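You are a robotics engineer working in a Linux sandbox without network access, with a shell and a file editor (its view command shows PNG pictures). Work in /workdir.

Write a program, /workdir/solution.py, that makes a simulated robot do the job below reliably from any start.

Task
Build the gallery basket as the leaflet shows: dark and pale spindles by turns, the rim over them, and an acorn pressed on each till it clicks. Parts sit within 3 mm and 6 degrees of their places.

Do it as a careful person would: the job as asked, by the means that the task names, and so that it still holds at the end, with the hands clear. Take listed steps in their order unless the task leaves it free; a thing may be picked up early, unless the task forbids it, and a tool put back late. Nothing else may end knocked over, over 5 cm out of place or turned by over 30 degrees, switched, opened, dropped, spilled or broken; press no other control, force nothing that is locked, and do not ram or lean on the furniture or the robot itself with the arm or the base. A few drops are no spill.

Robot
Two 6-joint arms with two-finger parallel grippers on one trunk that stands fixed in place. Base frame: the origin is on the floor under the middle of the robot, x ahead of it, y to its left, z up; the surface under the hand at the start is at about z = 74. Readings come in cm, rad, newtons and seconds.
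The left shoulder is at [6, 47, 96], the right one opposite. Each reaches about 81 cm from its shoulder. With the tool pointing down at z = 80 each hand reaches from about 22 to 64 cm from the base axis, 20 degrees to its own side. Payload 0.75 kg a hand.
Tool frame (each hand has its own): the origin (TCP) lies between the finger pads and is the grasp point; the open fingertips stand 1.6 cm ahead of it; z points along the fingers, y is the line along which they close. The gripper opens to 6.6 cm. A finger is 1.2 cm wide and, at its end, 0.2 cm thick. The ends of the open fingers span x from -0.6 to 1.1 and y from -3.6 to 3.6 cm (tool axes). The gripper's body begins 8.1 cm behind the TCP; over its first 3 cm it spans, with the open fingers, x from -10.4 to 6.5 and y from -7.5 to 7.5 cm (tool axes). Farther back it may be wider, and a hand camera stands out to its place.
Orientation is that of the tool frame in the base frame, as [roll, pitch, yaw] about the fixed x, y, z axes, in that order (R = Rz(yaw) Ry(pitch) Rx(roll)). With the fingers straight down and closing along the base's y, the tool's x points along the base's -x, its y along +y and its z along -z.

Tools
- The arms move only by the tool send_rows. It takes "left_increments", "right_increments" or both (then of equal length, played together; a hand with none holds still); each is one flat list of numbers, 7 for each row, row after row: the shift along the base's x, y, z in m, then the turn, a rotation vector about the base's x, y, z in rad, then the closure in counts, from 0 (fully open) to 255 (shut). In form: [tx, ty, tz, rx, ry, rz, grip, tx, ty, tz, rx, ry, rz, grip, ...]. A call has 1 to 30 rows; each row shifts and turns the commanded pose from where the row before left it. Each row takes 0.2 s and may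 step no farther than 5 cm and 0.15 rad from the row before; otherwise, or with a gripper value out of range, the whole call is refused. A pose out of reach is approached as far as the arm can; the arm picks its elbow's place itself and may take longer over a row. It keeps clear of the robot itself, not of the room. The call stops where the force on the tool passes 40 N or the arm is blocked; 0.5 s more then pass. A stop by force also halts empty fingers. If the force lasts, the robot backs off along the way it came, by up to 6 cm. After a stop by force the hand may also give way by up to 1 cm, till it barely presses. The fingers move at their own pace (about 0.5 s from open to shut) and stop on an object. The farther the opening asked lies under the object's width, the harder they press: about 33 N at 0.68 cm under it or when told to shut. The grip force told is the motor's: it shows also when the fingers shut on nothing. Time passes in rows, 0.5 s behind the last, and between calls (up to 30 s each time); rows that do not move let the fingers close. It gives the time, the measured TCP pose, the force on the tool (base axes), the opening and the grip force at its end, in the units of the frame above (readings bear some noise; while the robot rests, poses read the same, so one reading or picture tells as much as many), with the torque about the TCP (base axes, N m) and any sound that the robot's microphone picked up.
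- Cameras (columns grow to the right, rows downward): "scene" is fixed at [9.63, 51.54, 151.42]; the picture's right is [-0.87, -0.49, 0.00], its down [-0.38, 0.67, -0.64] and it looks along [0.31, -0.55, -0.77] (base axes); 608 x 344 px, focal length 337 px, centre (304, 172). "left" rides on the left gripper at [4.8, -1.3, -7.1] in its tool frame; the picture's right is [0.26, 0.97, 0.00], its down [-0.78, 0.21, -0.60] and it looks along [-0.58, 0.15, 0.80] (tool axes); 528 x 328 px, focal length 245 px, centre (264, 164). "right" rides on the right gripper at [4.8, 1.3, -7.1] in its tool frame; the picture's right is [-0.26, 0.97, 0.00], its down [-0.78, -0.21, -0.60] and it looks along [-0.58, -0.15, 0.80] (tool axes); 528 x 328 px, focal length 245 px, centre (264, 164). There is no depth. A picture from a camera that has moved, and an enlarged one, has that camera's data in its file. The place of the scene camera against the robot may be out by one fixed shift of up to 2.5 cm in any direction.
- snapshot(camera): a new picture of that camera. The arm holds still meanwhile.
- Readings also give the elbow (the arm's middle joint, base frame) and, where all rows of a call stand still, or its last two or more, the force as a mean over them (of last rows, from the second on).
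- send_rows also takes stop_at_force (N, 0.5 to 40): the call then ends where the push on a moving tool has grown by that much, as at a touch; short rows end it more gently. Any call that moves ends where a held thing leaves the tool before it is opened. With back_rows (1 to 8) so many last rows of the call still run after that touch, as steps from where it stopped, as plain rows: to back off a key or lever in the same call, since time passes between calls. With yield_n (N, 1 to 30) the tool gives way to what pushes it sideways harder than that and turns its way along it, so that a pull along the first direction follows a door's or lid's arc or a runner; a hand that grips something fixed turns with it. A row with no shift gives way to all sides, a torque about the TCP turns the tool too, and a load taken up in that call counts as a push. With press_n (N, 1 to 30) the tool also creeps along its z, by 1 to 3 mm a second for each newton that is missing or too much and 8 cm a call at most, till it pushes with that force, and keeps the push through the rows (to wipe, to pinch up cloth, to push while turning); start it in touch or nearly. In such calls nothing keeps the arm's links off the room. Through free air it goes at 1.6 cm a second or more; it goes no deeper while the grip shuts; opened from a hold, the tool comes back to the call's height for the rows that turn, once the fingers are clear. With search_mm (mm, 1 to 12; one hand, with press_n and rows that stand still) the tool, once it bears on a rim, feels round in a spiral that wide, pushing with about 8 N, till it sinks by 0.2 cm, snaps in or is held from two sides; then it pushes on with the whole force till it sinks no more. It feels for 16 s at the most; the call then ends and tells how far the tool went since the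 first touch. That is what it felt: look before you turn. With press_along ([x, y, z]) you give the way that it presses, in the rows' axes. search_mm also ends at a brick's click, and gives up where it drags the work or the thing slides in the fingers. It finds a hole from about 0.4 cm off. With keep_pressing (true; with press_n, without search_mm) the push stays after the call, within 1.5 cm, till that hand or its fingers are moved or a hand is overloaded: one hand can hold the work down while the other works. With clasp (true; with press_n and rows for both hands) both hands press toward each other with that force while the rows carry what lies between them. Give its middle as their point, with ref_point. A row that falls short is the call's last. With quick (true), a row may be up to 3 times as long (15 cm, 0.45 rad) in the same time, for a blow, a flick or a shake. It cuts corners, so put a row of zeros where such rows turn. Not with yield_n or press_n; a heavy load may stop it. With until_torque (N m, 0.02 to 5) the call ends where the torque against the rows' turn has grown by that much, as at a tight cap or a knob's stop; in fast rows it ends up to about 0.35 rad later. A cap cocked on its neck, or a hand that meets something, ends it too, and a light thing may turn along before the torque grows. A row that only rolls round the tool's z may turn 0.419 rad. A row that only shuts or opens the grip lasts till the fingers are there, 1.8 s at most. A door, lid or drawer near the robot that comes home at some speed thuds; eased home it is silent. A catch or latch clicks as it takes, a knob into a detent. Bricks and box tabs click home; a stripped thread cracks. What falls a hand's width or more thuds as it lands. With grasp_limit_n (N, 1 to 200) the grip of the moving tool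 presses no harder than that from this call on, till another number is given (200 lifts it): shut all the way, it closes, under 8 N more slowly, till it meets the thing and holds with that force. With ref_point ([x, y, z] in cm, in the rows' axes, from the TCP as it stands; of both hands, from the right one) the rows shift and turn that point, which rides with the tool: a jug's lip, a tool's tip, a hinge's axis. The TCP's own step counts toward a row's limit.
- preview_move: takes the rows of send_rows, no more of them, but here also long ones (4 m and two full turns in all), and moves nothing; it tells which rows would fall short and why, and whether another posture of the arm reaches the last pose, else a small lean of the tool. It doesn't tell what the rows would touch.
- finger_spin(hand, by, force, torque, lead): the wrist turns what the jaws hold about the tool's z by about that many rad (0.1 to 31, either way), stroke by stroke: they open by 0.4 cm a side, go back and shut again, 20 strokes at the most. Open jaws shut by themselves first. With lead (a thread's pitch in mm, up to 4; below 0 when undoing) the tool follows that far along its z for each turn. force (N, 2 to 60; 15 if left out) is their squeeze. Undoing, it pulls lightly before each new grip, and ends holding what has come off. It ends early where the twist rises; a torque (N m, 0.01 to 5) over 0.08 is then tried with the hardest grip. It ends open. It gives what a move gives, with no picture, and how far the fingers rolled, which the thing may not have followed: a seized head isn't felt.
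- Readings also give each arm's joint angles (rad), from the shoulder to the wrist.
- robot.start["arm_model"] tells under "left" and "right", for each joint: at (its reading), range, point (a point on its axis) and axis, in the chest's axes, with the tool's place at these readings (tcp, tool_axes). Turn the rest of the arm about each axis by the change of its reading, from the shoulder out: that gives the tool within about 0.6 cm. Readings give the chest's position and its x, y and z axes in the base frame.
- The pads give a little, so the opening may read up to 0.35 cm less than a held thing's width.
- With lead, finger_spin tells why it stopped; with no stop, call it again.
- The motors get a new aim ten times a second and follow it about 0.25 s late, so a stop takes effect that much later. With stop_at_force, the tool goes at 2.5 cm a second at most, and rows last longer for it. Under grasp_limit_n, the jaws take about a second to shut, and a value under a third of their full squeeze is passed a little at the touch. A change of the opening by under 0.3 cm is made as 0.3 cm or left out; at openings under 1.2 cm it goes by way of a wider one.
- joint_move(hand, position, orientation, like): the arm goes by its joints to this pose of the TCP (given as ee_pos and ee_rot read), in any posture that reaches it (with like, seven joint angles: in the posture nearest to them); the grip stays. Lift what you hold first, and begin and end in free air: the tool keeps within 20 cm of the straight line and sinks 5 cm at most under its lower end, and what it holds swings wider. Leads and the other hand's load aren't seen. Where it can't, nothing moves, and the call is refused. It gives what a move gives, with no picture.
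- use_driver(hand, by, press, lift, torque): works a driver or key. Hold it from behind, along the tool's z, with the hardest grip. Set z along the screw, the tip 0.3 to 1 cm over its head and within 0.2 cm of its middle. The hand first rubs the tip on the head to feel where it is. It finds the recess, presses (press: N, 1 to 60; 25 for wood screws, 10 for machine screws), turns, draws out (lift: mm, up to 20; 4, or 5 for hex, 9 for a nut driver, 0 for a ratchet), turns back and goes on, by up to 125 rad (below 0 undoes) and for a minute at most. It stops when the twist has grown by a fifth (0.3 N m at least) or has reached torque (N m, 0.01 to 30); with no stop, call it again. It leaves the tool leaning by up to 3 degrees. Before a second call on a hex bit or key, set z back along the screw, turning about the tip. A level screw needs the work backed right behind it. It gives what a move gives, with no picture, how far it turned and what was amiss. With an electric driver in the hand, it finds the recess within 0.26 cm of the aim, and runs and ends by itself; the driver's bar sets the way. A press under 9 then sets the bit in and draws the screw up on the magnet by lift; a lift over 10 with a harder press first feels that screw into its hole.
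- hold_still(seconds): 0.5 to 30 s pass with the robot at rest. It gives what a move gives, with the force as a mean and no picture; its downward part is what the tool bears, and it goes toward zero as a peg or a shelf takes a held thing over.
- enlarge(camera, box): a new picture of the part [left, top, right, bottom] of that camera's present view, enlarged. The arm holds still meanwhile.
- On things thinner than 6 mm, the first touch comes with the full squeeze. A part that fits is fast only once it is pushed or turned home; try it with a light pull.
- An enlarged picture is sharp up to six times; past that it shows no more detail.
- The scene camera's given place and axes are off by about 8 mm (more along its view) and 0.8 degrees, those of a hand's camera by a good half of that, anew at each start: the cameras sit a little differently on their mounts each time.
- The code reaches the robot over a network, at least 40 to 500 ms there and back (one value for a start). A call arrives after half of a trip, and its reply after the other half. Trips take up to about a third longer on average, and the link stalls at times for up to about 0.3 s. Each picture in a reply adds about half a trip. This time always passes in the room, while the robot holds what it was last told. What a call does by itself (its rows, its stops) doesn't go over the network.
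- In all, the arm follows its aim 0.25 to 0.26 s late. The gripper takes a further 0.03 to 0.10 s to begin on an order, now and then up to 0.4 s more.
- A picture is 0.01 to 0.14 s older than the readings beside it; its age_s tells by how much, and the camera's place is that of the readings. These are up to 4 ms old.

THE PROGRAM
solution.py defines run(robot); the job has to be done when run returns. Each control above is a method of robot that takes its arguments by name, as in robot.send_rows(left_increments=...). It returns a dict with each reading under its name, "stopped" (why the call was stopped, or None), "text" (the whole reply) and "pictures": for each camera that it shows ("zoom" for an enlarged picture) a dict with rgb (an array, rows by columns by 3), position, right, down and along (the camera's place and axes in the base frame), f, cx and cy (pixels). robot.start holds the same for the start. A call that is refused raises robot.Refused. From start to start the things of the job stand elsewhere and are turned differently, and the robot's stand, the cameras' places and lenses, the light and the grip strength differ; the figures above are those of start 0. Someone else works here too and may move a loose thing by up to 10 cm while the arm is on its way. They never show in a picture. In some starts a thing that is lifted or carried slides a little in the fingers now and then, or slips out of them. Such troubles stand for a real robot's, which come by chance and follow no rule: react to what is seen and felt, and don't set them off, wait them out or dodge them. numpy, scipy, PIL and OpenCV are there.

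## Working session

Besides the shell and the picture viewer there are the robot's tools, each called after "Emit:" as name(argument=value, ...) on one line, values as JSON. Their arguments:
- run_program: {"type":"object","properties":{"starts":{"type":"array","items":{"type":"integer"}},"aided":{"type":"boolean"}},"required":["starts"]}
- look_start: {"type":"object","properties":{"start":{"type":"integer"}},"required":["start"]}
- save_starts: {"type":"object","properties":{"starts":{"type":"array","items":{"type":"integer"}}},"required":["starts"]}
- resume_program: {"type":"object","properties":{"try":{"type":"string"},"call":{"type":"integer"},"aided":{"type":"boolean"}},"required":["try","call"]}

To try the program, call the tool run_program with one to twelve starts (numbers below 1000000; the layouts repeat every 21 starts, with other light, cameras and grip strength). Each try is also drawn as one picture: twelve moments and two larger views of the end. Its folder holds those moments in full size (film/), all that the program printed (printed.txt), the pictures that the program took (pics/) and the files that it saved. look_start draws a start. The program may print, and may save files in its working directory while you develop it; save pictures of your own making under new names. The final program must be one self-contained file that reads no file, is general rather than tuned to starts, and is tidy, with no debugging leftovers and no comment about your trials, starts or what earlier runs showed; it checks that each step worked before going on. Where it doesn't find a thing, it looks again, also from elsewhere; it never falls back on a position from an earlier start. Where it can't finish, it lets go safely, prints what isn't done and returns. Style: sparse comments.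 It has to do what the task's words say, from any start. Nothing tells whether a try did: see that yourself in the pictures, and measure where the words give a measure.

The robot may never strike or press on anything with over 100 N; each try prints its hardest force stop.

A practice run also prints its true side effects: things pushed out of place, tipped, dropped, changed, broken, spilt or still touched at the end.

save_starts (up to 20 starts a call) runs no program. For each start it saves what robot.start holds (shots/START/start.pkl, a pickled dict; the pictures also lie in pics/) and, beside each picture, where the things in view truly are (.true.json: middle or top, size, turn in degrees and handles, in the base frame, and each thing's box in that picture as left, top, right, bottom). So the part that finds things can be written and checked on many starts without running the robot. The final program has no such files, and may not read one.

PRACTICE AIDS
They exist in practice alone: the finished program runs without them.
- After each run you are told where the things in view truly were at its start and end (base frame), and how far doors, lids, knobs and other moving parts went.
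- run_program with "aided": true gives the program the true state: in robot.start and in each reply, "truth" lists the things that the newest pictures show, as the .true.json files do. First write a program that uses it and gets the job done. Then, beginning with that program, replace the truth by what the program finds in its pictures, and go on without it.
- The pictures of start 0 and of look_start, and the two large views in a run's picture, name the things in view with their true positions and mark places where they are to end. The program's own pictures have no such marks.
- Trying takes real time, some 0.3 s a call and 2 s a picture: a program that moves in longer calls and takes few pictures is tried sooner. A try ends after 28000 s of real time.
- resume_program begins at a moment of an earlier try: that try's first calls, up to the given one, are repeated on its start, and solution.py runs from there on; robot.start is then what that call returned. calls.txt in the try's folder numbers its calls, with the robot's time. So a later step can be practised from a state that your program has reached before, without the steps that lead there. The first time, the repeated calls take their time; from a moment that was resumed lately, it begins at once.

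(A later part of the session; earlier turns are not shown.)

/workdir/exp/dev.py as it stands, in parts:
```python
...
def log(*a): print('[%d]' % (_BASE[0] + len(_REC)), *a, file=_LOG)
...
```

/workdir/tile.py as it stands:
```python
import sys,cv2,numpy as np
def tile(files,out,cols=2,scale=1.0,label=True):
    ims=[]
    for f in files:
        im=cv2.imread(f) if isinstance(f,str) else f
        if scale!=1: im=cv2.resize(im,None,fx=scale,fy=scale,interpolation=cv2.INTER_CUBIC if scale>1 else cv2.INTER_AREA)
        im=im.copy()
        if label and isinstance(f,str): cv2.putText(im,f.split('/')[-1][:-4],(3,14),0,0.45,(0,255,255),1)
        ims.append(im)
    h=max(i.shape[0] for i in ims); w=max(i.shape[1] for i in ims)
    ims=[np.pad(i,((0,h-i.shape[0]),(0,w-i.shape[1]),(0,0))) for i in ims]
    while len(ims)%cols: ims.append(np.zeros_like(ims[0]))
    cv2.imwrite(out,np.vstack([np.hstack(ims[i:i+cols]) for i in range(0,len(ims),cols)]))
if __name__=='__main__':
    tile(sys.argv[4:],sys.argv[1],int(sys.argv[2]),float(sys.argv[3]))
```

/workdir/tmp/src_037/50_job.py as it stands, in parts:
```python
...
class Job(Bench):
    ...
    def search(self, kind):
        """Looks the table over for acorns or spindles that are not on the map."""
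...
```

```bash
cd /workdir && grep -n "SETBACK\|begin\|^.*plan\|sweep\|search" runs/038_start131/log.txt | head -70; echo; grep -n "SETBACK\|begin\|plan\|sweep\|search" runs/038_start132/log.txt | head -30; cat runs/037_start132/printed.txt | head -50; cat runs/037_start131/printed.txt
```

```text
3:[61] begin dish [43.37 17.11 74.  ] rim [29.18 38.79 74.  ] site [32.5 -1.  74. ] acorns [[65.6, -18.4], [54.4, 0.4], [37.2, -9.2], [58.8, -6.0], [31.2, -13.6], [28.4, -1.2], [35.2, -24.4], [50.0, 1.2]]
7:[64] plan acorn [36.57 -9.02 74.92] [ 0.99 -0.13  0.  ] cost 4.00 None
8:[64] plan acorn [36.57 -9.02 74.92] [ 0.99 -0.13  0.  ] cost 0.04 ('right', array([ 0., -0., -1.]), array([ 42.89, -32.44,  74.94]))
27:[88] plan acorn [ 32.12 -14.25  74.91] [-0.94  0.35  0.  ] cost 1.89 ('left', array([ 0.67, -0.25, -0.7 ]), array([28., 24., 74.]))
46:[113] plan acorn [27.19 -1.38 74.9 ] [0.96 0.27 0.  ] cost 1.55 ('left', array([-0.69, -0.19, -0.7 ]), array([40., 52., 74.]))
64:[141] plan acorn [50.12  0.21 74.93] [-0.17  0.99  0.  ] cost 1.83 ('left', array([ 0.11, -0.63, -0.76]), array([30., 38., 74.]))
67:[144] SETBACK the acorn part is not where it was
69:[175] search acorn [[58.8, -6.0, 74.0, 0.0, 0.0, 1.0], [42.4, 2.8, 74.0, 0.0, 0.0, 1.0], [65.2, -18.0, 74.0, 0.0, 0.0, 1.0], [54.4, 0.4, 74.0, 0.0, 0.0, 1.0], [44.0, -32.0, 74.0, 0.0, 0.0, 1.0], [40.0, 52.0, 74.0, 0.0, 0.0, 1.0], [28.0, 23.6, 74.0, 0.0, 0.0, 1.0], [35.2, -24.8, 74.0, 0.0, 0.0, 1.0]] 1
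73:[178] plan acorn [42.15  1.75 74.97] [0.29 0.96 0.  ] cost 1.86 ('left', array([-0.18, -0.62, -0.76]), array([30., 38., 74.]))
105:[258] plan dark [48.66 -5.   74.9 ] [0. 0. 1.] cost 0.10 ('right', array([ 0.19,  0.23, -0.96]), array([41.37,  0.9 , 74.7 ]))
138:[294] plan dark [ 48.61 -10.    74.9 ] [0. 0. 1.] cost 0.06 ('right', array([ 0.15,  0.13, -0.98]), array([31.4 ,  5.43, 74.71]))
164:[324] plan dark [ 48.55 -15.    74.9 ] [0. 0. 1.] cost 0.00 ('right', array([ 0.,  0., -1.]), array([36.86, -9.08, 74.7 ]))
195:[358] plan dark [ 48.5 -20.   74.9] [0. 0. 1.] cost 0.01 ('right', array([ 0.,  0., -1.]), array([26.83, -4.61, 74.68]))
224:[390] plan pale [47.34 32.84 74.9 ] [0. 0. 1.] cost 0.17 ('left', array([ 0.28, -0.1 , -0.96]), array([41.12, -5.06, 74.71]))
251:[419] plan pale [48.39 37.72 74.9 ] [0. 0. 1.] cost 0.12 ('left', array([ 0.29, -0.05, -0.96]), array([30.84, -8.8 , 74.79]))
277:[448] plan pale [49.45 42.61 74.9 ] [0. 0. 1.] cost 0.01 ('left', array([ 0.,  0., -1.]), array([37.42,  5.25, 74.8 ]))
302:[476] plan pale [50.5 47.5 74.9] [0. 0. 1.] cost 0.01 ('left', array([ 0.,  0., -1.]), array([27.09,  1.57, 74.69]))
329:[506] plan rim [29.18 38.79 74.  ] [0. 0. 1.] cost 0.05 ('left', array([ 0.,  0., -1.]), array([34.1 , -1.63, 82.15]))
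367:[551] plan acorn [53.63 -0.48 74.97] [0.79 0.61 0.  ] cost 4.00 None
368:[551] plan acorn [53.63 -0.48 74.97] [0.79 0.61 0.  ] cost 0.45 ('left', array([ 0.31, -0.39, -0.87]), array([37.06, 22.74, 74.94]))
388:[577] plan acorn [ 35.75 -25.27  74.94] [-0.67  0.74  0.  ] cost 1.20 ('right', array([ 0.48, -0.53, -0.7 ]), array([ 36., -24.,  74.]))
407:[605] plan acorn [57.95 -5.57 74.93] [ 0.84 -0.54  0.  ] cost 4.00 None
408:[605] plan acorn [57.95 -5.57 74.93] [ 0.84 -0.54  0.  ] cost 0.46 ('right', array([ 0.35,  0.54, -0.77]), array([ 40.97, -26.6 ,  74.94]))
428:[632] plan acorn [ 64.69 -17.56  74.89] [ 0.51 -0.86  0.  ] cost 4.00 None
429:[632] plan acorn [ 64.69 -17.56  74.89] [ 0.51 -0.86  0.  ] cost 0.29 ('right', array([ 0.43,  0.25, -0.87]), array([ 28.99, -32.63,  74.94]))
447:[655] plan acorn [ 35.97 -23.95  74.02] [0.01 0.01 1.  ] cost 0.26 ('right', array([-0.09, -0.07, -0.99]), array([30.81, -8.66, 83.34]))
480:[694] plan acorn [27.95 23.91 74.07] [ 0.01 -0.    1.  ] cost 0.27 ('left', array([-0.07,  0.08, -0.99]), array([31.42,  5.53, 83.25]))
506:[725] plan acorn [29.82 37.93 74.13] [0.01 0.02 1.  ] cost 0.23 ('left', array([-0.11,  0.02, -0.99]), array([27.04,  1.6 , 83.2 ]))
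534:[759] plan acorn [40.1  51.89 74.34] [-0.    0.01  1.  ] cost 0.22 ('left', array([-0.1 , -0.03, -0.99]), array([36.97,  5.36, 83.27]))
575:[807] plan acorn [37.1  22.48 75.  ] [ 0.77 -0.64  0.  ] cost 0.87 ('left', array([-0.49,  0.41, -0.76]), array([38., 22., 74.]))
594:[834] plan acorn [38.14 21.97 74.21] [0.01 0.01 1.  ] cost 0.21 ('left', array([ 0.07, -0.07, -1.  ]), array([26.77, -4.54, 83.28]))
624:[872] plan acorn [ 40.9  -26.58  74.85] [0.86 0.5  0.  ] cost 1.06 ('right', array([-0.56, -0.32, -0.76]), array([ 38., -24.,  74.]))
642:[897] plan acorn [ 38.04 -24.28  74.14] [ 0. -0.  1.] cost 0.22 ('right', array([-0.08, -0.06, -0.99]), array([36.65, -8.97, 83.38]))
686:[947] SETBACK the right arm did not get through: stopped in row 1 (right hand): the held thing left the tool; the commanded pose is now the measured one
688:[948] SETBACK the right arm did not get through: stopped in row 3 (right hand): the held thing left the tool; the commanded pose is now the measured one
703:[968] plan acorn [ 28.51 -32.61  74.88] [0.85 0.53 0.  ] cost 0.77 ('right', array([-0.61, -0.38, -0.7 ]), array([ 36., -24.,  74.]))
721:[993] plan acorn [ 36.02 -23.81  74.09] [ 0. -0.  1.] cost 0.21 ('right', array([ 0.07,  0.07, -0.99]), array([40.94, -4.98, 83.19]))
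765:[1048] plan acorn [ 42.61 -32.48  74.72] [0.93 0.36 0.  ] cost 0.92 ('right', array([-0.6 , -0.23, -0.76]), array([ 42., -30.,  74.]))
785:[1075] plan acorn [ 42.33 -30.01  74.09] [ 0.01 -0.    1.  ] cost 0.36 ('right', array([ 0.17,  0.07, -0.98]), array([41.25,  0.93, 83.22]))

3:[61] begin dish [37.6  11.99 74.  ] rim [37.12 34.67 74.  ] site [34.5 -1.  74. ] acorns [[56.4, 8.8], [42.4, -8.8], [35.6, -9.2], [58.8, -0.4], [28.0, -11.2], [36.8, -26.8], [30.4, -19.6], [27.2, -34.0]]
7:[64] plan acorn [41.78 -9.77 74.99] [0.63 0.78 0.  ] cost 4.00 None
8:[64] plan acorn [41.78 -9.77 74.99] [0.63 0.78 0.  ] cost 0.17 ('right', array([ 0.14, -0.11, -0.98]), array([ 42.87, -34.39,  74.94]))
27:[91] plan acorn [36.32 -9.6  75.  ] [-0.95  0.32  0.  ] cost 1.27 ('left', array([ 0.64, -0.35, -0.69]), array([38., 34., 74.]))
45:[115] plan acorn [ 28.07 -10.8   74.99] [-0.05 -1.    0.  ] cost 1.49 ('right', array([-0.1 ,  0.65, -0.75]), array([ 38., -20.,  74.]))
75:[190] plan dark [51.16 -6.   74.9 ] [0. 0. 1.] cost 0.17 ('right', array([ 0.3 ,  0.25, -0.92]), array([41.95,  3.22, 74.7 ]))
103:[221] plan dark [ 51.11 -11.    74.9 ] [0. 0. 1.] cost 0.07 ('right', array([ 0.15,  0.13, -0.98]), array([31.3 ,  5.85, 74.73]))
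142:[265] plan dark [ 51.05 -16.    74.9 ] [0. 0. 1.] cost 0.03 ('right', array([ 0.08,  0.06, -1.  ]), array([39.22, -7.48, 74.71]))
168:[294] plan dark [ 51.  -21.   74.9] [0. 0. 1.] cost 0.01 ('right', array([ 0.,  0., -1.]), array([28.66, -4.82, 74.74]))
194:[323] plan pale [55.  22.  74.9] [0. 0. 1.] cost 0.15 ('left', array([ 0.26, -0.15, -0.96]), array([33.45, -8.47, 74.71]))
227:[359] plan pale [54.75 26.99 74.9 ] [0. 0. 1.] cost 0.14 ('left', array([ 0.28, -0.1 , -0.96]), array([42.78, -2.69, 74.79]))
256:[391] plan pale [54.51 31.99 74.9 ] [0. 0. 1.] cost 0.01 ('left', array([ 0.,  0., -1.]), array([27.75,  0.87, 74.74]))
288:[426] plan pale [54.26 36.98 74.9 ] [0. 0. 1.] cost 0.01 ('left', array([ 0.,  0., -1.]), array([37.02,  6.59, 74.68]))
314:[455] plan rim [37.12 34.67 74.  ] [0. 0. 1.] cost 0.02 ('left', array([ 0.,  0., -1.]), array([35.25, -0.86, 82.16]))
352:[498] plan acorn [ 30.19 -18.9   74.97] [ 0.23 -0.97  0.  ] cost 1.21 ('right', array([-0.18,  0.76, -0.62]), array([ 30., -22.,  74.]))
372:[525] plan acorn [56.2   9.95 74.98] [ 0.15 -0.99  0.  ] cost 4.00 None
373:[525] plan acorn [56.2   9.95 74.98] [ 0.15 -0.99  0.  ] cost 0.48 ('left', array([ 0.49,  0.07, -0.87]), array([37.06, 22.74, 74.94]))
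399:[555] plan acorn [57.63 -0.43 75.05] [0.99 0.14 0.  ] cost 4.00 None
400:[555] plan acorn [57.63 -0.43 75.05] [0.99 0.14 0.  ] cost 1.46 ('right', array([ 0.62,  0.22, -0.75]), array([ 55.26, -31.06,  74.94]))
421:[586] plan acorn [ 37.85 -27.49  75.05] [-0.86  0.5   0.  ] cost 1.52 ('right', array([ 0.56, -0.32, -0.76]), array([ 38., -28.,  74.]))
441:[614] plan acorn [ 28.03 -34.81  75.02] [-0.74  0.68  0.  ] cost 4.00 None
442:[614] plan acorn [ 28.03 -34.81  75.02] [-0.74  0.68  0.  ] cost 0.10 ('right', array([-0.12, -0.13, -0.98]), array([ 28.99, -32.63,  74.94]))
461:[637] plan acorn [ 38.11 -19.65  74.3 ] [0.   0.01 1.  ] cost 0.25 ('right', array([-0.08, -0.07, -0.99]), array([33.42, -8.5 , 83.31]))
486:[665] plan acorn [ 29.95 -22.08  74.19] [-0.01  0.01  1.  ] cost 0.25 ('right', array([-0.07, -0.07, -1.  ]), array([28.59, -5.01, 83.32]))
530:[718] plan acorn [ 38.08 -27.64  74.32] [-0.    0.01  1.  ] cost 0.23 ('right', array([-0.08, -0.06, -0.99]), array([39.17, -7.65, 83.33]))
583:[779] SETBACK an acorn is not on its peg
593:[795] plan acorn [38.   33.96 74.15] [0.01 0.01 1.  ] cost 0.26 ('left', array([-0.1 ,  0.03, -0.99]), array([31.02,  5.65, 83.31]))
626:[834] plan acorn [ 38.01 -23.81  74.24] [-0. -0.  1.] cost 0.21 ('right', array([-0.09, -0.05, -1.  ]), array([39.24, -7.44, 83.26]))
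661:[877] plan acorn [37.14 22.95 74.82] [ 0.8 -0.6  0. ] cost 0.87 ('left', array([-0.51,  0.39, -0.76]), array([38., 22., 74.]))
678:[901] plan acorn [38.06 21.94 74.1 ] [0.02 0.01 1.  ] cost 0.24 ('left', array([-0.09,  0.05, -0.99]), array([36.76,  6.75, 83.29]))
Setback: the left hand bears on something
Setback: the left hand bears on something
Setback: the left hand bears on something
Setback: the left hand bears on something
Setback: the left hand bears on something
Setback: the left hand bears on something
Setback: the left hand bears on something
Setback: the left hand bears on something
Setback: the left hand bears on something
Setback: the left hand bears on something
Setback: the left hand bears on something
Setback: the left hand bears on something
Setback: the left hand bears on something
Setback: the left hand bears on something
Setback: the left hand bears on something
Setback: the left hand bears on something
Setback: the left hand bears on something
Setback: the left hand bears on something
Setback: the left hand bears on something
Setback: the left hand bears on something
Setback: the left hand bears on something
Setback: the left hand bears on something
Setback: the left hand bears on something
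Setback: the left hand bears on something
Setback: the left hand bears on something
Not done: 4 dark part(s) not in place
Not done: 4 pale part(s) not in place
Not done: 1 rim part(s) not in place
Not done: 8 acorn part(s) not in place
Setback: the left arm did not get through: stopped in row 1 (left hand): the held thing left the tool; the commanded pose is now the measured one
Setback: the rim part slipped out of the fingers
Setback: the acorn part is not where it was
Setback: the acorn part cannot be taken where it lies
Setback: the acorn part cannot be taken where it lies
Setback: the acorn part cannot be taken where it lies
Setback: the acorn part cannot be taken where it lies
Setback: the acorn part cannot be taken where it lies
Setback: the acorn part is given up where it lies
Setback: the acorn part cannot be taken where it lies
Setback: the acorn part cannot be taken where it lies
Setback: the acorn part cannot be taken where it lies
Setback: the acorn part cannot be taken where it lies
Setback: the acorn part cannot be taken where it lies
Setback: the acorn part is given up where it lies
Setback: the acorn part cannot be taken where it lies
Setback: the acorn part cannot be taken where it lies
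Setback: the acorn part cannot be taken where it lies
Setback: the acorn part cannot be taken where it lies
Setback: the acorn part cannot be taken where it lies
Setback: the acorn part is given up where it lies
Setback: the acorn part cannot be taken where it lies
Setback: the acorn part cannot be taken where it lies
Setback: the acorn part cannot be taken where it lies
Setback: the acorn part cannot be taken where it lies
Setback: the acorn part cannot be taken where it lies
Setback: the acorn part is given up where it lies
Setback: the acorn part cannot be taken where it lies
Setback: the acorn part cannot be taken where it lies
Setback: the acorn part cannot be taken where it lies
Not done: 1 acorn part(s) not in place
```

```bash
cd /workdir && ls runs/037_start132 runs/037_start132/pics | head -60; sed -n 85,150p runs/037_start132/calls.txt | cut -c1-260; sed -n 27,46p runs/038_start132/log.txt
```

```text
runs/037_start132:
calls.txt
film
film.png
pics
printed.txt
solution.py

runs/037_start132/pics:
000_left.json
000_left.png
000_right.json
000_right.png
000_scene.json
000_scene.png
006_left.json
006_left.png
008_left.json
008_left.png
011_left.json
011_left.png
013_left.json
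013_left.png
015_left.json
015_left.png
018_left.json
018_left.png
021_left.json
021_left.png
025_right.json
025_right.png
027_right.json
027_right.png
030_right.json
030_right.png
032_right.json
032_right.png
034_right.json
034_right.png
037_right.json
037_right.png
040_right.json
040_right.png
042_zoom.json
042_zoom.png
045_zoom.json
045_zoom.png
047_zoom.json
047_zoom.png
050_zoom.json
050_zoom.png
053_zoom.json
053_zoom.png
055_zoom.json
055_zoom.png
058_zoom.json
058_zoom.png
062_zoom.json
062_zoom.png
065_zoom.json
85 165.0 s send_rows
86 167.0 s send_rows
87 168.2 s send_rows
88 169.2 s send_rows
89 172.0 s send_rows
90 173.4 s send_rows
91 173.7 s enlarge
92 177.7 s send_rows
93 181.9 s send_rows
94 188.6 s send_rows
95 188.9 s enlarge
96 190.5 s send_rows
97 190.9 s enlarge
98 192.2 s send_rows
99 193.6 s send_rows
100 194.6 s send_rows
101 196.4 s send_rows
102 198.4 s send_rows
103 200.3 s send_rows
104 206.1 s send_rows
105 207.8 s send_rows
106 209.1 s send_rows
107 210.2 s send_rows
108 211.2 s send_rows
109 212.4 s send_rows
110 214.4 s send_rows
111 215.7 s send_rows
112 216.7 s send_rows
113 217.9 s send_rows
114 219.5 s send_rows
115 220.5 s send_rows
116 221.5 s send_rows
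117 222.7 s send_rows
118 224.7 s send_rows
119 226.0 s send_rows
120 227.0 s send_rows
121 228.2 s send_rows
122 229.6 s send_rows
123 230.6 s send_rows
124 231.6 s send_rows
125 232.8 s send_rows
126 234.8 s send_rows
127 236.2 s send_rows
128 237.2 s send_rows
129 238.3 s send_rows
130 239.7 s send_rows
131 240.7 s send_rows
132 241.8 s send_rows
133 243.0 s send_rows
134 245.0 s send_rows
135 246.4 s send_rows
136 247.4 s send_rows
137 248.7 s send_rows
138 250.1 s send_rows
139 251.1 s send_rows
140 252.1 s send_rows
141 253.3 s send_rows
142 255.3 s send_rows
143 256.7 s send_rows
144 257.9 s send_rows
145 259.1 s send_rows
146 260.5 s send_rows
147 261.5 s send_rows
148 262.6 s send_rows
149 263.7 s send_rows
150 265.7 s send_rows
[91] plan acorn [36.32 -9.6  75.  ] [-0.95  0.32  0.  ] cost 1.27 ('left', array([ 0.64, -0.35, -0.69]), array([38., 34., 74.]))
[94]     settle [-0.93  0.3  -0.49] [-0.01  0.01  0.03]
[95]   refit acorn [-0.23  0.2  -0.11  0.   -0.    0.  ] share 0.95 n 132 droop 0.01
[96]     settle [-0.27  0.01  0.21] [-0.   -0.01  0.  ]
[97]     settle [0.01 0.03 0.2 ] [-0. -0.  0.]
[98]   refit acorn [ 0.07 -0.01 -0.04 -0.   -0.    0.  ] share 0.93 n 125 droop 0.01
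[100]     settle [-0.06  0.07  0.25] [-0.  0. -0.]
[100]     settle [-0.22  0.16  0.68] [-0.  0. -0.]
[101]     settle [0.06 0.04 0.06] [-0.  0. -0.]
[101]   at grip [ 0.05  0.04  0.09  0.   -0.    0.  ]
[102]   gripped 1.65
[107]     settle [-0.38 -0.01  0.22] [ 0.   -0.01  0.  ]
[108]     settle [-0.12  0.01  0.01] [ 0.   -0.01  0.  ]
[109]    lower [-0.02 -0.01  0.26] lag 0.00 F [-6.7 -0.2  4. ]
[110]    lower [0.01 0.   0.06] lag 0.10 F [-7.3  0.6  7.3]
[112] checkpoint 112 t=212
[115]   examine [0.3  0.41 0.29 0.3  0.26 0.27 0.28 0.37 0.07 0.99 0.99 0.99 0.07]
[115]   refit acorn [ 0.    0.   -0.01  0.   -0.    0.  ] share 0.99 n 124 droop 0.02
[115] plan acorn [ 28.07 -10.8   74.99] [-0.05 -1.    0.  ] cost 1.49 ('right', array([-0.1 ,  0.65, -0.75]), array([ 38., -20.,  74.]))
[117]     settle [-0.66 -0.15 -0.13] [ 0.05 -0.   -0.  ]
```

```bash
cd /workdir && cat > solution.py <<'EOF'
import numpy as np
def show(r):
    print({k: v for k, v in r.items() if k.startswith('left') or k in ('time', 'stopped')})
def run(robot):
    show(robot.start)
    for k in range(3):
        show(robot.hold_still(seconds=1))
    robot.snapshot(camera='left'); robot.snapshot(camera='scene')
    for k in range(6):
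        show(robot.send_rows(left_increments=[0, 0, 0.003, 0, 0, 0, 255] + [0] * 6 + [255] + [0] * 6 + [255]))
    robot.snapshot(camera='left')
EOF
```

```text
(no output)
```

Emit:
resume_program(try="037_start132", call=108)

```text
start 132: the program ran to its end; ended at 226 s after 12 calls; force stops 0; side effects: basket acorn is still touched; picture: runs/039_start132/film.png
truly, at the start (base frame, cm): basket dish middle [37.7, 12.3, 74.9], turned 177.0 degrees; walnut spindle middle [51.8, -5.7, 79.6], turned 90.0 degrees; maple spindle middle [54.0, 37.5, 79.6], turned 93.0 degrees; walnut spindle middle [51.8, -10.7, 79.6], turned 90.0 degrees; maple spindle middle [54.3, 32.5, 79.6], turned 93.0 degrees; walnut spindle middle [51.9, -15.7, 79.6], turned 90.0 degrees; maple spindle middle [54.5, 27.5, 79.6], turned 93.0 degrees; walnut spindle middle [51.9, -20.7, 79.6], turned 90.0 degrees; maple spindle middle [54.8, 22.5, 79.6], turned 93.0 degrees; basket rim middle [36.9, 35.0, 74.6], turned 75.0 degrees; acorn finial middle [56.5, 9.3, 74.9], turned -81.0 degrees; acorn finial middle [59.0, 0.2, 74.9], turned 10.0 degrees; acorn finial middle [35.6, -8.9, 74.9], turned 162.0 degrees; acorn finial middle [31.0, -19.9, 74.9], turned -75.0 degrees; acorn finial middle [27.8, -33.9, 74.9], turned 139.0 degrees; acorn finial middle [42.9, -8.5, 74.9], turned 52.0 degrees
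truly, at the end (base frame, cm): basket dish middle [37.7, 12.3, 74.9], turned 177.0 degrees; walnut spindle middle [51.8, -5.7, 79.6], turned 90.0 degrees; maple spindle middle [54.0, 37.5, 79.6], turned 93.0 degrees; walnut spindle middle [51.8, -10.7, 79.6], turned 90.0 degrees; maple spindle middle [54.3, 32.5, 79.6], turned 93.0 degrees; walnut spindle middle [51.9, -15.7, 79.6], turned 90.0 degrees; maple spindle middle [54.5, 27.5, 79.6], turned 93.0 degrees; walnut spindle middle [51.9, -20.7, 79.6], turned 90.0 degrees; maple spindle middle [54.8, 22.5, 79.6], turned 93.0 degrees; basket rim middle [36.9, 35.0, 74.6], turned 75.0 degrees; acorn finial middle [56.5, 9.3, 74.9], turned -81.0 degrees; acorn finial middle [59.0, 0.2, 74.9], turned 10.0 degrees; acorn finial middle [37.8, 34.5, 75.5], turned 87.0 degrees; acorn finial middle [31.0, -19.9, 74.9], turned -75.0 degrees; acorn finial middle [27.8, -33.9, 74.9], turned 139.0 degrees; acorn finial middle [44.8, -33.4, 74.9], turned 14.0 degrees
torque': [-0.09, 0.0, 0.03], 'left_grip_width': 1.54, 'left_grasp_force': 25.0, 'left_joint angles': [-0.079, 0.597, 0.0, 2.089, 1.002, 0.998, 0.593], 'left_elbow': [27.7, 48.72, 117.51], "left joints allow a turn about the tool's z of": [3.665, -2.443]}
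{'stopped': None, 'time': 220.3, 'left_ee_pos': [38.64, 35.4, 76.82], 'left_ee_rot': [3.074, -0.811, -1.634], 'left_wrist_force': [-1.7, -3.0, 4.3], 'left_mean force': [-2.76, -2.06, 6.05], 'left_torque': [-0.07, -0.05, 0.06], 'left_grip_width': 1.54, 'left_grasp_force': 24.7, 'left_joint angles': [-0.079, 0.597, 0.0, 2.089, 1.0, 0.998, 0.599], 'left_elbow': [27.7, 48.72, 117.51], "left joints allow a turn about the tool's z of": [3.665, -2.443]}
{'stopped': None, 'time': 221.7, 'left_ee_pos': [38.64, 35.41, 76.82], 'left_ee_rot': [3.069, -0.81, -1.628], 'left_wrist_force': [0.5, -2.5, 1.6], 'left_mean force': [-0.02, -2.4, 2.33], 'left_torque': [-0.08, -0.02, 0.04], 'left_grip_width': 1.54, 'left_grasp_force': 24.8, 'left_joint angles': [-0.079, 0.597, 0.0, 2.087, 0.998, 0.998, 0.604], 'left_elbow': [27.7, 48.72, 117.51], "left joints allow a turn about the tool's z of": [3.665, -2.443]}
{'stopped': None, 'time': 223.0, 'left_ee_pos': [38.56, 35.53, 76.83], 'left_ee_rot': [3.06, -0.805, -1.622], 'left_wrist_force': [2.8, -1.9, -3.9], 'left_mean force': [2.95, -1.4, -3.16], 'left_torque': [0.03, -0.04, 0.08], 'left_grip_width': 1.54, 'left_grasp_force': 25.1, 'left_joint angles': [-0.079, 0.595, 0.0, 2.087, 0.99, 0.998, 0.614], 'left_elbow': [27.7, 48.72, 117.51], "left joints allow a turn about the tool's z of": [3.665, -2.443]}
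{'stopped': None, 'time': 224.4, 'left_ee_pos': [38.57, 35.6, 76.95], 'left_ee_rot': [3.06, -0.801, -1.621], 'left_wrist_force': [4.4, -0.4, -7.0], 'left_mean force': [4.6, 0.1, -6.37], 'left_torque': [0.13, -0.15, 0.1], 'left_grip_width': 1.54, 'left_grasp_force': 25.1, 'left_joint angles': [-0.08, 0.59, 0.0, 2.087, 0.983, 0.998, 0.621], 'left_elbow': [27.61, 48.7, 117.59], "left joints allow a turn about the tool's z of": [3.665, -2.443]}
{'stopped': None, 'time': 225.8, 'left_ee_pos': [38.61, 35.61, 77.17], 'left_ee_rot': [3.06, -0.801, -1.621], 'left_wrist_force': [4.3, 0.2, -5.9], 'left_mean force': [4.74, -0.47, -6.67], 'left_torque': [0.15, -0.13, 0.09], 'left_grip_width': 1.54, 'left_grasp_force': 24.8, 'left_joint angles': [-0.08, 0.583, 0.0, 2.089, 0.979, 1.002, 0.627], 'left_elbow': [27.4, 48.7, 117.8], "left joints allow a turn about the tool's z of": [3.665, -2.443]}
```

```bash
cd /workdir && cat runs/039_start132/printed.txt | cut -c1-420; ls runs/039_start132/pics runs/039_start132/film
```

```text
{'stopped': None, 'time': 211.2, 'left_ee_pos': [38.53, 35.37, 76.78], 'left_ee_rot': [3.079, -0.812, -1.643], 'left_wrist_force': [-12.9, -1.8, 16.5], 'left_torque': [0.04, 0.0, 0.09], 'left_grip_width': 1.54, 'left_grasp_force': 25.4, 'left_joint angles': [-0.079, 0.595, 0.0, 2.093, 1.002, 0.997, 0.59], 'left_elbow': [27.7, 48.72, 117.51], "left joints allow a turn about the tool's z of": [3.491, -2.443]}
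{'stopped': None, 'time': 212.9, 'left_ee_pos': [38.58, 35.37, 76.78], 'left_ee_rot': [3.081, -0.811, -1.642], 'left_wrist_force': [-11.4, 0.0, 15.6], 'left_mean force': [-12.32, -0.49, 14.96], 'left_torque': [-0.01, 0.07, 0.05], 'left_grip_width': 1.54, 'left_grasp_force': 24.5, 'left_joint angles': [-0.079, 0.597, 0.0, 2.091, 1.002, 0.998, 0.59], 'left_elbow': [27.7, 48.72, 117.51]}
{'stopped': None, 'time': 214.8, 'left_ee_pos': [38.6, 35.39, 76.81], 'left_ee_rot': [3.08, -0.813, -1.644], 'left_wrist_force': [-10.4, 0.2, 13.4], 'left_mean force': [-11.21, -0.3, 14.32], 'left_torque': [0.0, 0.09, 0.01], 'left_grip_width': 1.54, 'left_grasp_force': 25.5, 'left_joint angles': [-0.079, 0.597, 0.0, 2.091, 1.002, 0.998, 0.59], 'left_elbow': [27.7, 48.72, 117.51]}
{'stopped': None, 'time': 216.6, 'left_ee_pos': [38.61, 35.4, 76.81], 'left_ee_rot': [3.083, -0.812, -1.644], 'left_wrist_force': [-8.2, 0.1, 13.5], 'left_mean force': [-7.93, 0.04, 14.25], 'left_torque': [-0.12, 0.15, -0.08], 'left_grip_width': 1.54, 'left_grasp_force': 24.6, 'left_joint angles': [-0.079, 0.597, 0.0, 2.089, 1.002, 0.998, 0.59], 'left_elbow': [27.7, 48.72, 117.51]}
{'stopped': None, 'time': 218.9, 'left_ee_pos': [38.63, 35.4, 76.81], 'left_ee_rot': [3.079, -0.811, -1.639], 'left_wrist_force': [-5.6, -1.0, 9.4], 'left_mean force': [-5.89, -1.19, 10.86], 'left_torque': [-0.09, 0.0, 0.03], 'left_grip_width': 1.54, 'left_grasp_force': 25.0, 'left_joint angles': [-0.079, 0.597, 0.0, 2.089, 1.002, 0.998, 0.593], 'left_elbow': [27.7, 48.72, 117.51], "left joints allow a turn about the
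{'stopped': None, 'time': 220.3, 'left_ee_pos': [38.64, 35.4, 76.82], 'left_ee_rot': [3.074, -0.811, -1.634], 'left_wrist_force': [-1.7, -3.0, 4.3], 'left_mean force': [-2.76, -2.06, 6.05], 'left_torque': [-0.07, -0.05, 0.06], 'left_grip_width': 1.54, 'left_grasp_force': 24.7, 'left_joint angles': [-0.079, 0.597, 0.0, 2.089, 1.0, 0.998, 0.599], 'left_elbow': [27.7, 48.72, 117.51], "left joints allow a turn about the 
{'stopped': None, 'time': 221.7, 'left_ee_pos': [38.64, 35.41, 76.82], 'left_ee_rot': [3.069, -0.81, -1.628], 'left_wrist_force': [0.5, -2.5, 1.6], 'left_mean force': [-0.02, -2.4, 2.33], 'left_torque': [-0.08, -0.02, 0.04], 'left_grip_width': 1.54, 'left_grasp_force': 24.8, 'left_joint angles': [-0.079, 0.597, 0.0, 2.087, 0.998, 0.998, 0.604], 'left_elbow': [27.7, 48.72, 117.51], "left joints allow a turn about the 
{'stopped': None, 'time': 223.0, 'left_ee_pos': [38.56, 35.53, 76.83], 'left_ee_rot': [3.06, -0.805, -1.622], 'left_wrist_force': [2.8, -1.9, -3.9], 'left_mean force': [2.95, -1.4, -3.16], 'left_torque': [0.03, -0.04, 0.08], 'left_grip_width': 1.54, 'left_grasp_force': 25.1, 'left_joint angles': [-0.079, 0.595, 0.0, 2.087, 0.99, 0.998, 0.614], 'left_elbow': [27.7, 48.72, 117.51], "left joints allow a turn about the t
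{'stopped': None, 'time': 224.4, 'left_ee_pos': [38.57, 35.6, 76.95], 'left_ee_rot': [3.06, -0.801, -1.621], 'left_wrist_force': [4.4, -0.4, -7.0], 'left_mean force': [4.6, 0.1, -6.37], 'left_torque': [0.13, -0.15, 0.1], 'left_grip_width': 1.54, 'left_grasp_force': 25.1, 'left_joint angles': [-0.08, 0.59, 0.0, 2.087, 0.983, 0.998, 0.621], 'left_elbow': [27.61, 48.7, 117.59], "left joints allow a turn about the tool's
{'stopped': None, 'time': 225.8, 'left_ee_pos': [38.61, 35.61, 77.17], 'left_ee_rot': [3.06, -0.801, -1.621], 'left_wrist_force': [4.3, 0.2, -5.9], 'left_mean force': [4.74, -0.47, -6.67], 'left_torque': [0.15, -0.13, 0.09], 'left_grip_width': 1.54, 'left_grasp_force': 24.8, 'left_joint angles': [-0.08, 0.583, 0.0, 2.089, 0.979, 1.002, 0.627], 'left_elbow': [27.4, 48.7, 117.8], "left joints allow a turn about the too
runs/039_start132/film:
00_0s.png
01_18s.png
02_31s.png
03_46s.png
04_63s.png
05_85s.png
06_101s.png
07_127s.png
08_143s.png
09_169s.png
10_192s.png
11_226s.png

runs/039_start132/pics:
139_left.json
139_left.png
140_scene.json
140_scene.png
147_left.json
147_left.png
```

```bash
cd /workdir && python3 tile.py tmp/a.png 2 2 runs/039_start132/pics/139_left.png runs/039_start132/pics/147_left.png runs/039_start132/pics/140_scene.png runs/039_start132/film/11_226s.png
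```

```text
(no output)
```

View /workdir/tmp/a.png

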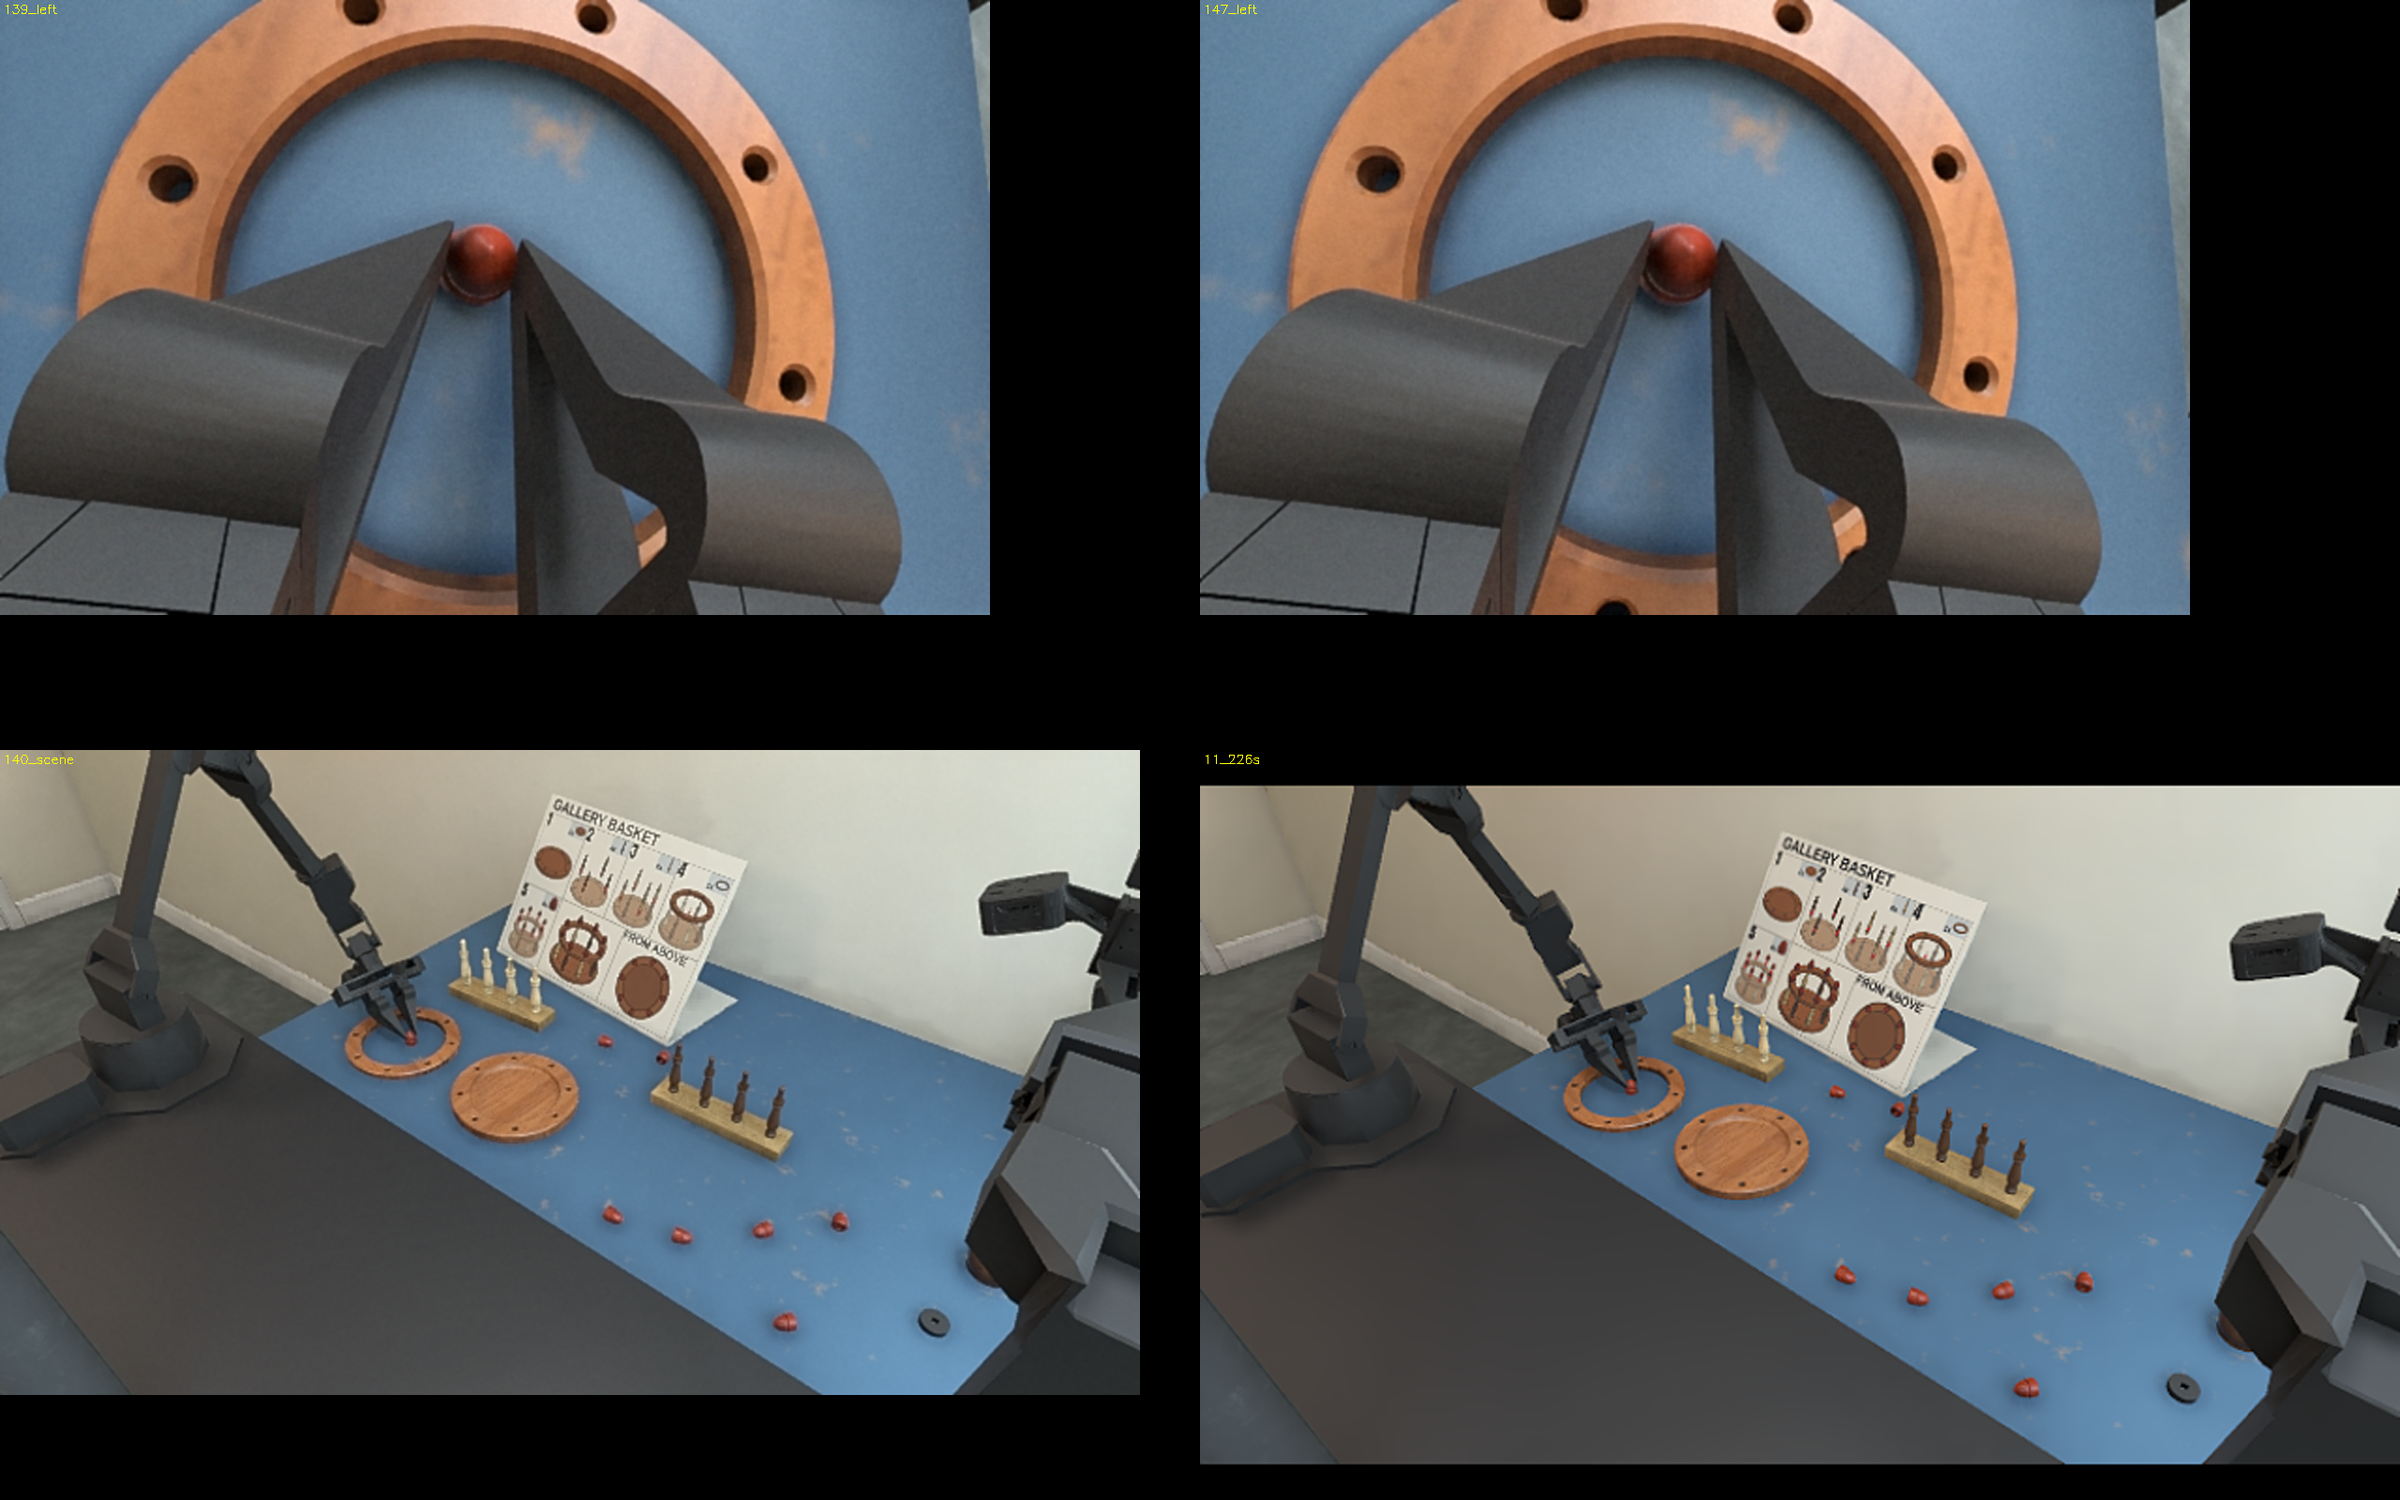

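```bash
cd /workdir && cat > tmp/far.py <<'EOF'
import glob,re,ast,numpy as np
lay={}
for f in sorted(glob.glob('runs/03[4-8]_start*/log.txt')):
    s=int(re.search(r'start(\d+)',f).group(1))
    for l in open(f):
        if '] begin' in l:
            a=np.array(ast.literal_eval(l.split('acorns')[1].strip()))
            lay[s%21]=a
rng=np.random.default_rng(0)
def rem(p): return np.minimum(np.hypot(p[...,0]-6,p[...,1]-47),np.hypot(p[...,0]-6,p[...,1]+47))
tot={k:[] for k in (72,73,74,75,76,77,78)}
for k in sorted(lay):
    a=lay[k]; print(k,np.sort(rem(a))[::-1].round(1), a[rem(a).argmax()])
    ang=rng.uniform(0,6.28,(4000,1)); r=rng.uniform(4,10,(4000,1))
    p=a[None]+np.stack([r*np.cos(ang),r*np.sin(ang)],-1)
    for t in tot: tot[t].append((rem(p)>t).mean())
print({t:round(np.mean(v),4) for t,v in tot.items()})
EOF
python3 tmp/far.py; grep -h "sweep" runs/03*/log.txt | head -20; grep -c "not where it was" runs/03[4-6]*/log.txt | awk -F: '{s+=($2>0); n++} END {print s, n}'; cat exp/drop.py
```

```text
0 [50.5 48.8 45.3 44.8 43.2 40.9 36.5 35.2] [29.6 -2.4]
1 [67.7 66.2 66.  53.  52.  51.7 48.6 34.7] [61.6 -8.4]
2 [71.9 69.5 52.5 50.6 47.8 46.5 45.4 41.6] [62.4 -2.4]
3 [69.6 64.8 57.3 48.7 47.9 41.5 35.2 33.7] [58.8 -1.6]
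4 [71.3 69.6 54.3 48.9 48.1 41.6 41.2 39.1] [ 73.2 -23.2]
5 [67.2 66.8 66.1 63.5 51.  49.  41.8 36.9] [54.4  0.4]
6 [70.4 63.2 52.8 48.  42.  36.8 36.7 24.9] [58.8 -0.4]
7 [56.7 53.3 50.5 49.9 48.6 47.5 40.6 39.6] [47.2 -8. ]
8 [59.1 55.8 55.4 55.2 52.2 49.9 47.5 45.5] [50.4  8. ]
9 [72.  64.5 58.1 57.7 49.8 48.  45.7 31.9] [63.2 -3.2]
10 [69.8 62.  54.1 49.2 49.1 47.4 43.2 43.2] [66.4 12. ]
11 [68.  50.1 46.8 45.2 44.9 44.1 39.  38.6] [62.8 -9.6]
12 [66.3 65.  64.6 53.  50.6 49.4 43.5 36.8] [57.2  4.8]
13 [70.8 59.4 53.9 52.4 47.1 43.9 34.  29.3] [ 69.6 -16. ]
14 [69.2 56.8 55.3 50.5 47.8 45.9 45.7 44.5] [ 67.2 -14.8]
15 [62.1 48.5 44.6 39.  38.7 33.1 29.6 27.8] [ 58.4 -13.6]
16 [70.2 51.8 42.2 40.8 34.6 33.4 30.4 30.2] [59.2  1.2]
17 [66.  55.6 49.8 49.2 48.2 37.9 35.2 32.3] [60.4 -9.6]
18 [52.6 48.2 41.7 41.6 38.7 35.1 32.3 20.7] [ 50.4 -18.8]
19 [59.8 56.2 53.6 51.7 51.1 46.4 45.8 41.2] [48.  -4.4]
20 [49.7 46.1 43.4 42.5 41.1 40.2 37.5 36.9] [32.8  5.2]
{72: np.float64(0.0343), 73: np.float64(0.0265), 74: np.float64(0.0193), 75: np.float64(0.0135), 76: np.float64(0.0086), 77: np.float64(0.0051), 78: np.float64(0.0027)}
[220] sweep 2
[220]   sweep right [ 0.56  0.44 -0.7 ] [-3.09  3.93  0.  ] 0.05560705513808761
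[190] sweep 0
[850] sweep 7
[850]   sweep right [ 0.56  0.44 -0.7 ] [-3.09  3.93  0.  ] 0.04685971312109127
[189] sweep 5
[189]   sweep right [ 0.71  0.1  -0.7 ] [ 0.67 -4.95 -0.  ] 0.08274643906040913
[153] sweep 0
[294] sweep 2
[294]   sweep right [ 0.57  0.44 -0.7 ] [-3.06  3.95  0.  ] 0.07869244842660406
[219] sweep 0
[729] sweep 7
[729]   sweep right [ 0.56  0.44 -0.7 ] [-3.09  3.93  0.  ] 0.03935846838771506
[165] sweep 3
[165]   sweep right [ 0.64  0.09 -0.76] [ 0.67 -4.95 -0.  ] -0.018694624187971742
[196] sweep 0
[819] sweep 7
[819]   sweep right [ 0.56  0.44 -0.7 ] [-3.09  3.93  0.  ] 0.047560028561449696
[138] sweep 0
[270] sweep 1
16 36

DROPS = {(37.43, 33.19, 98.71): ('dark', 1, 0.5), (43.8, 32.19, 100.85): ('pale', 1, 0.4), (34.67, 23.43, 105.04): ('dark', 2, 0.0), (33.43, 11.87, 105.31): ('pale', 2, 0.7), (33.64, 11.07, 102.16): ('acorn', 2, 0.6)}
_fit_in = Job.fit_in
def _dropping(self, arm):
    plan = DROPS.get(tuple(arm.robot.start['left_ee_pos']))
    if plan and arm.load.kind == plan[0] and len(self.seated(plan[0])) == plan[1] and not getattr(self, 'dropped', False):
        self.dropped = True
        if plan[2]:
            arm.rise(8)
            self.travel(arm, shifted(arm.tool(), (self.dish.middle - arm.tip()) * (plan[2] * 0.8, plan[2] * 0.8, 0)))
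        log('DROP', arm.tip())
        arm.fingers(3.0); arm.grip = 255; arm.play([], rest=4)
    return _fit_in(self, arm)
Job.fit_in = _dropping
```

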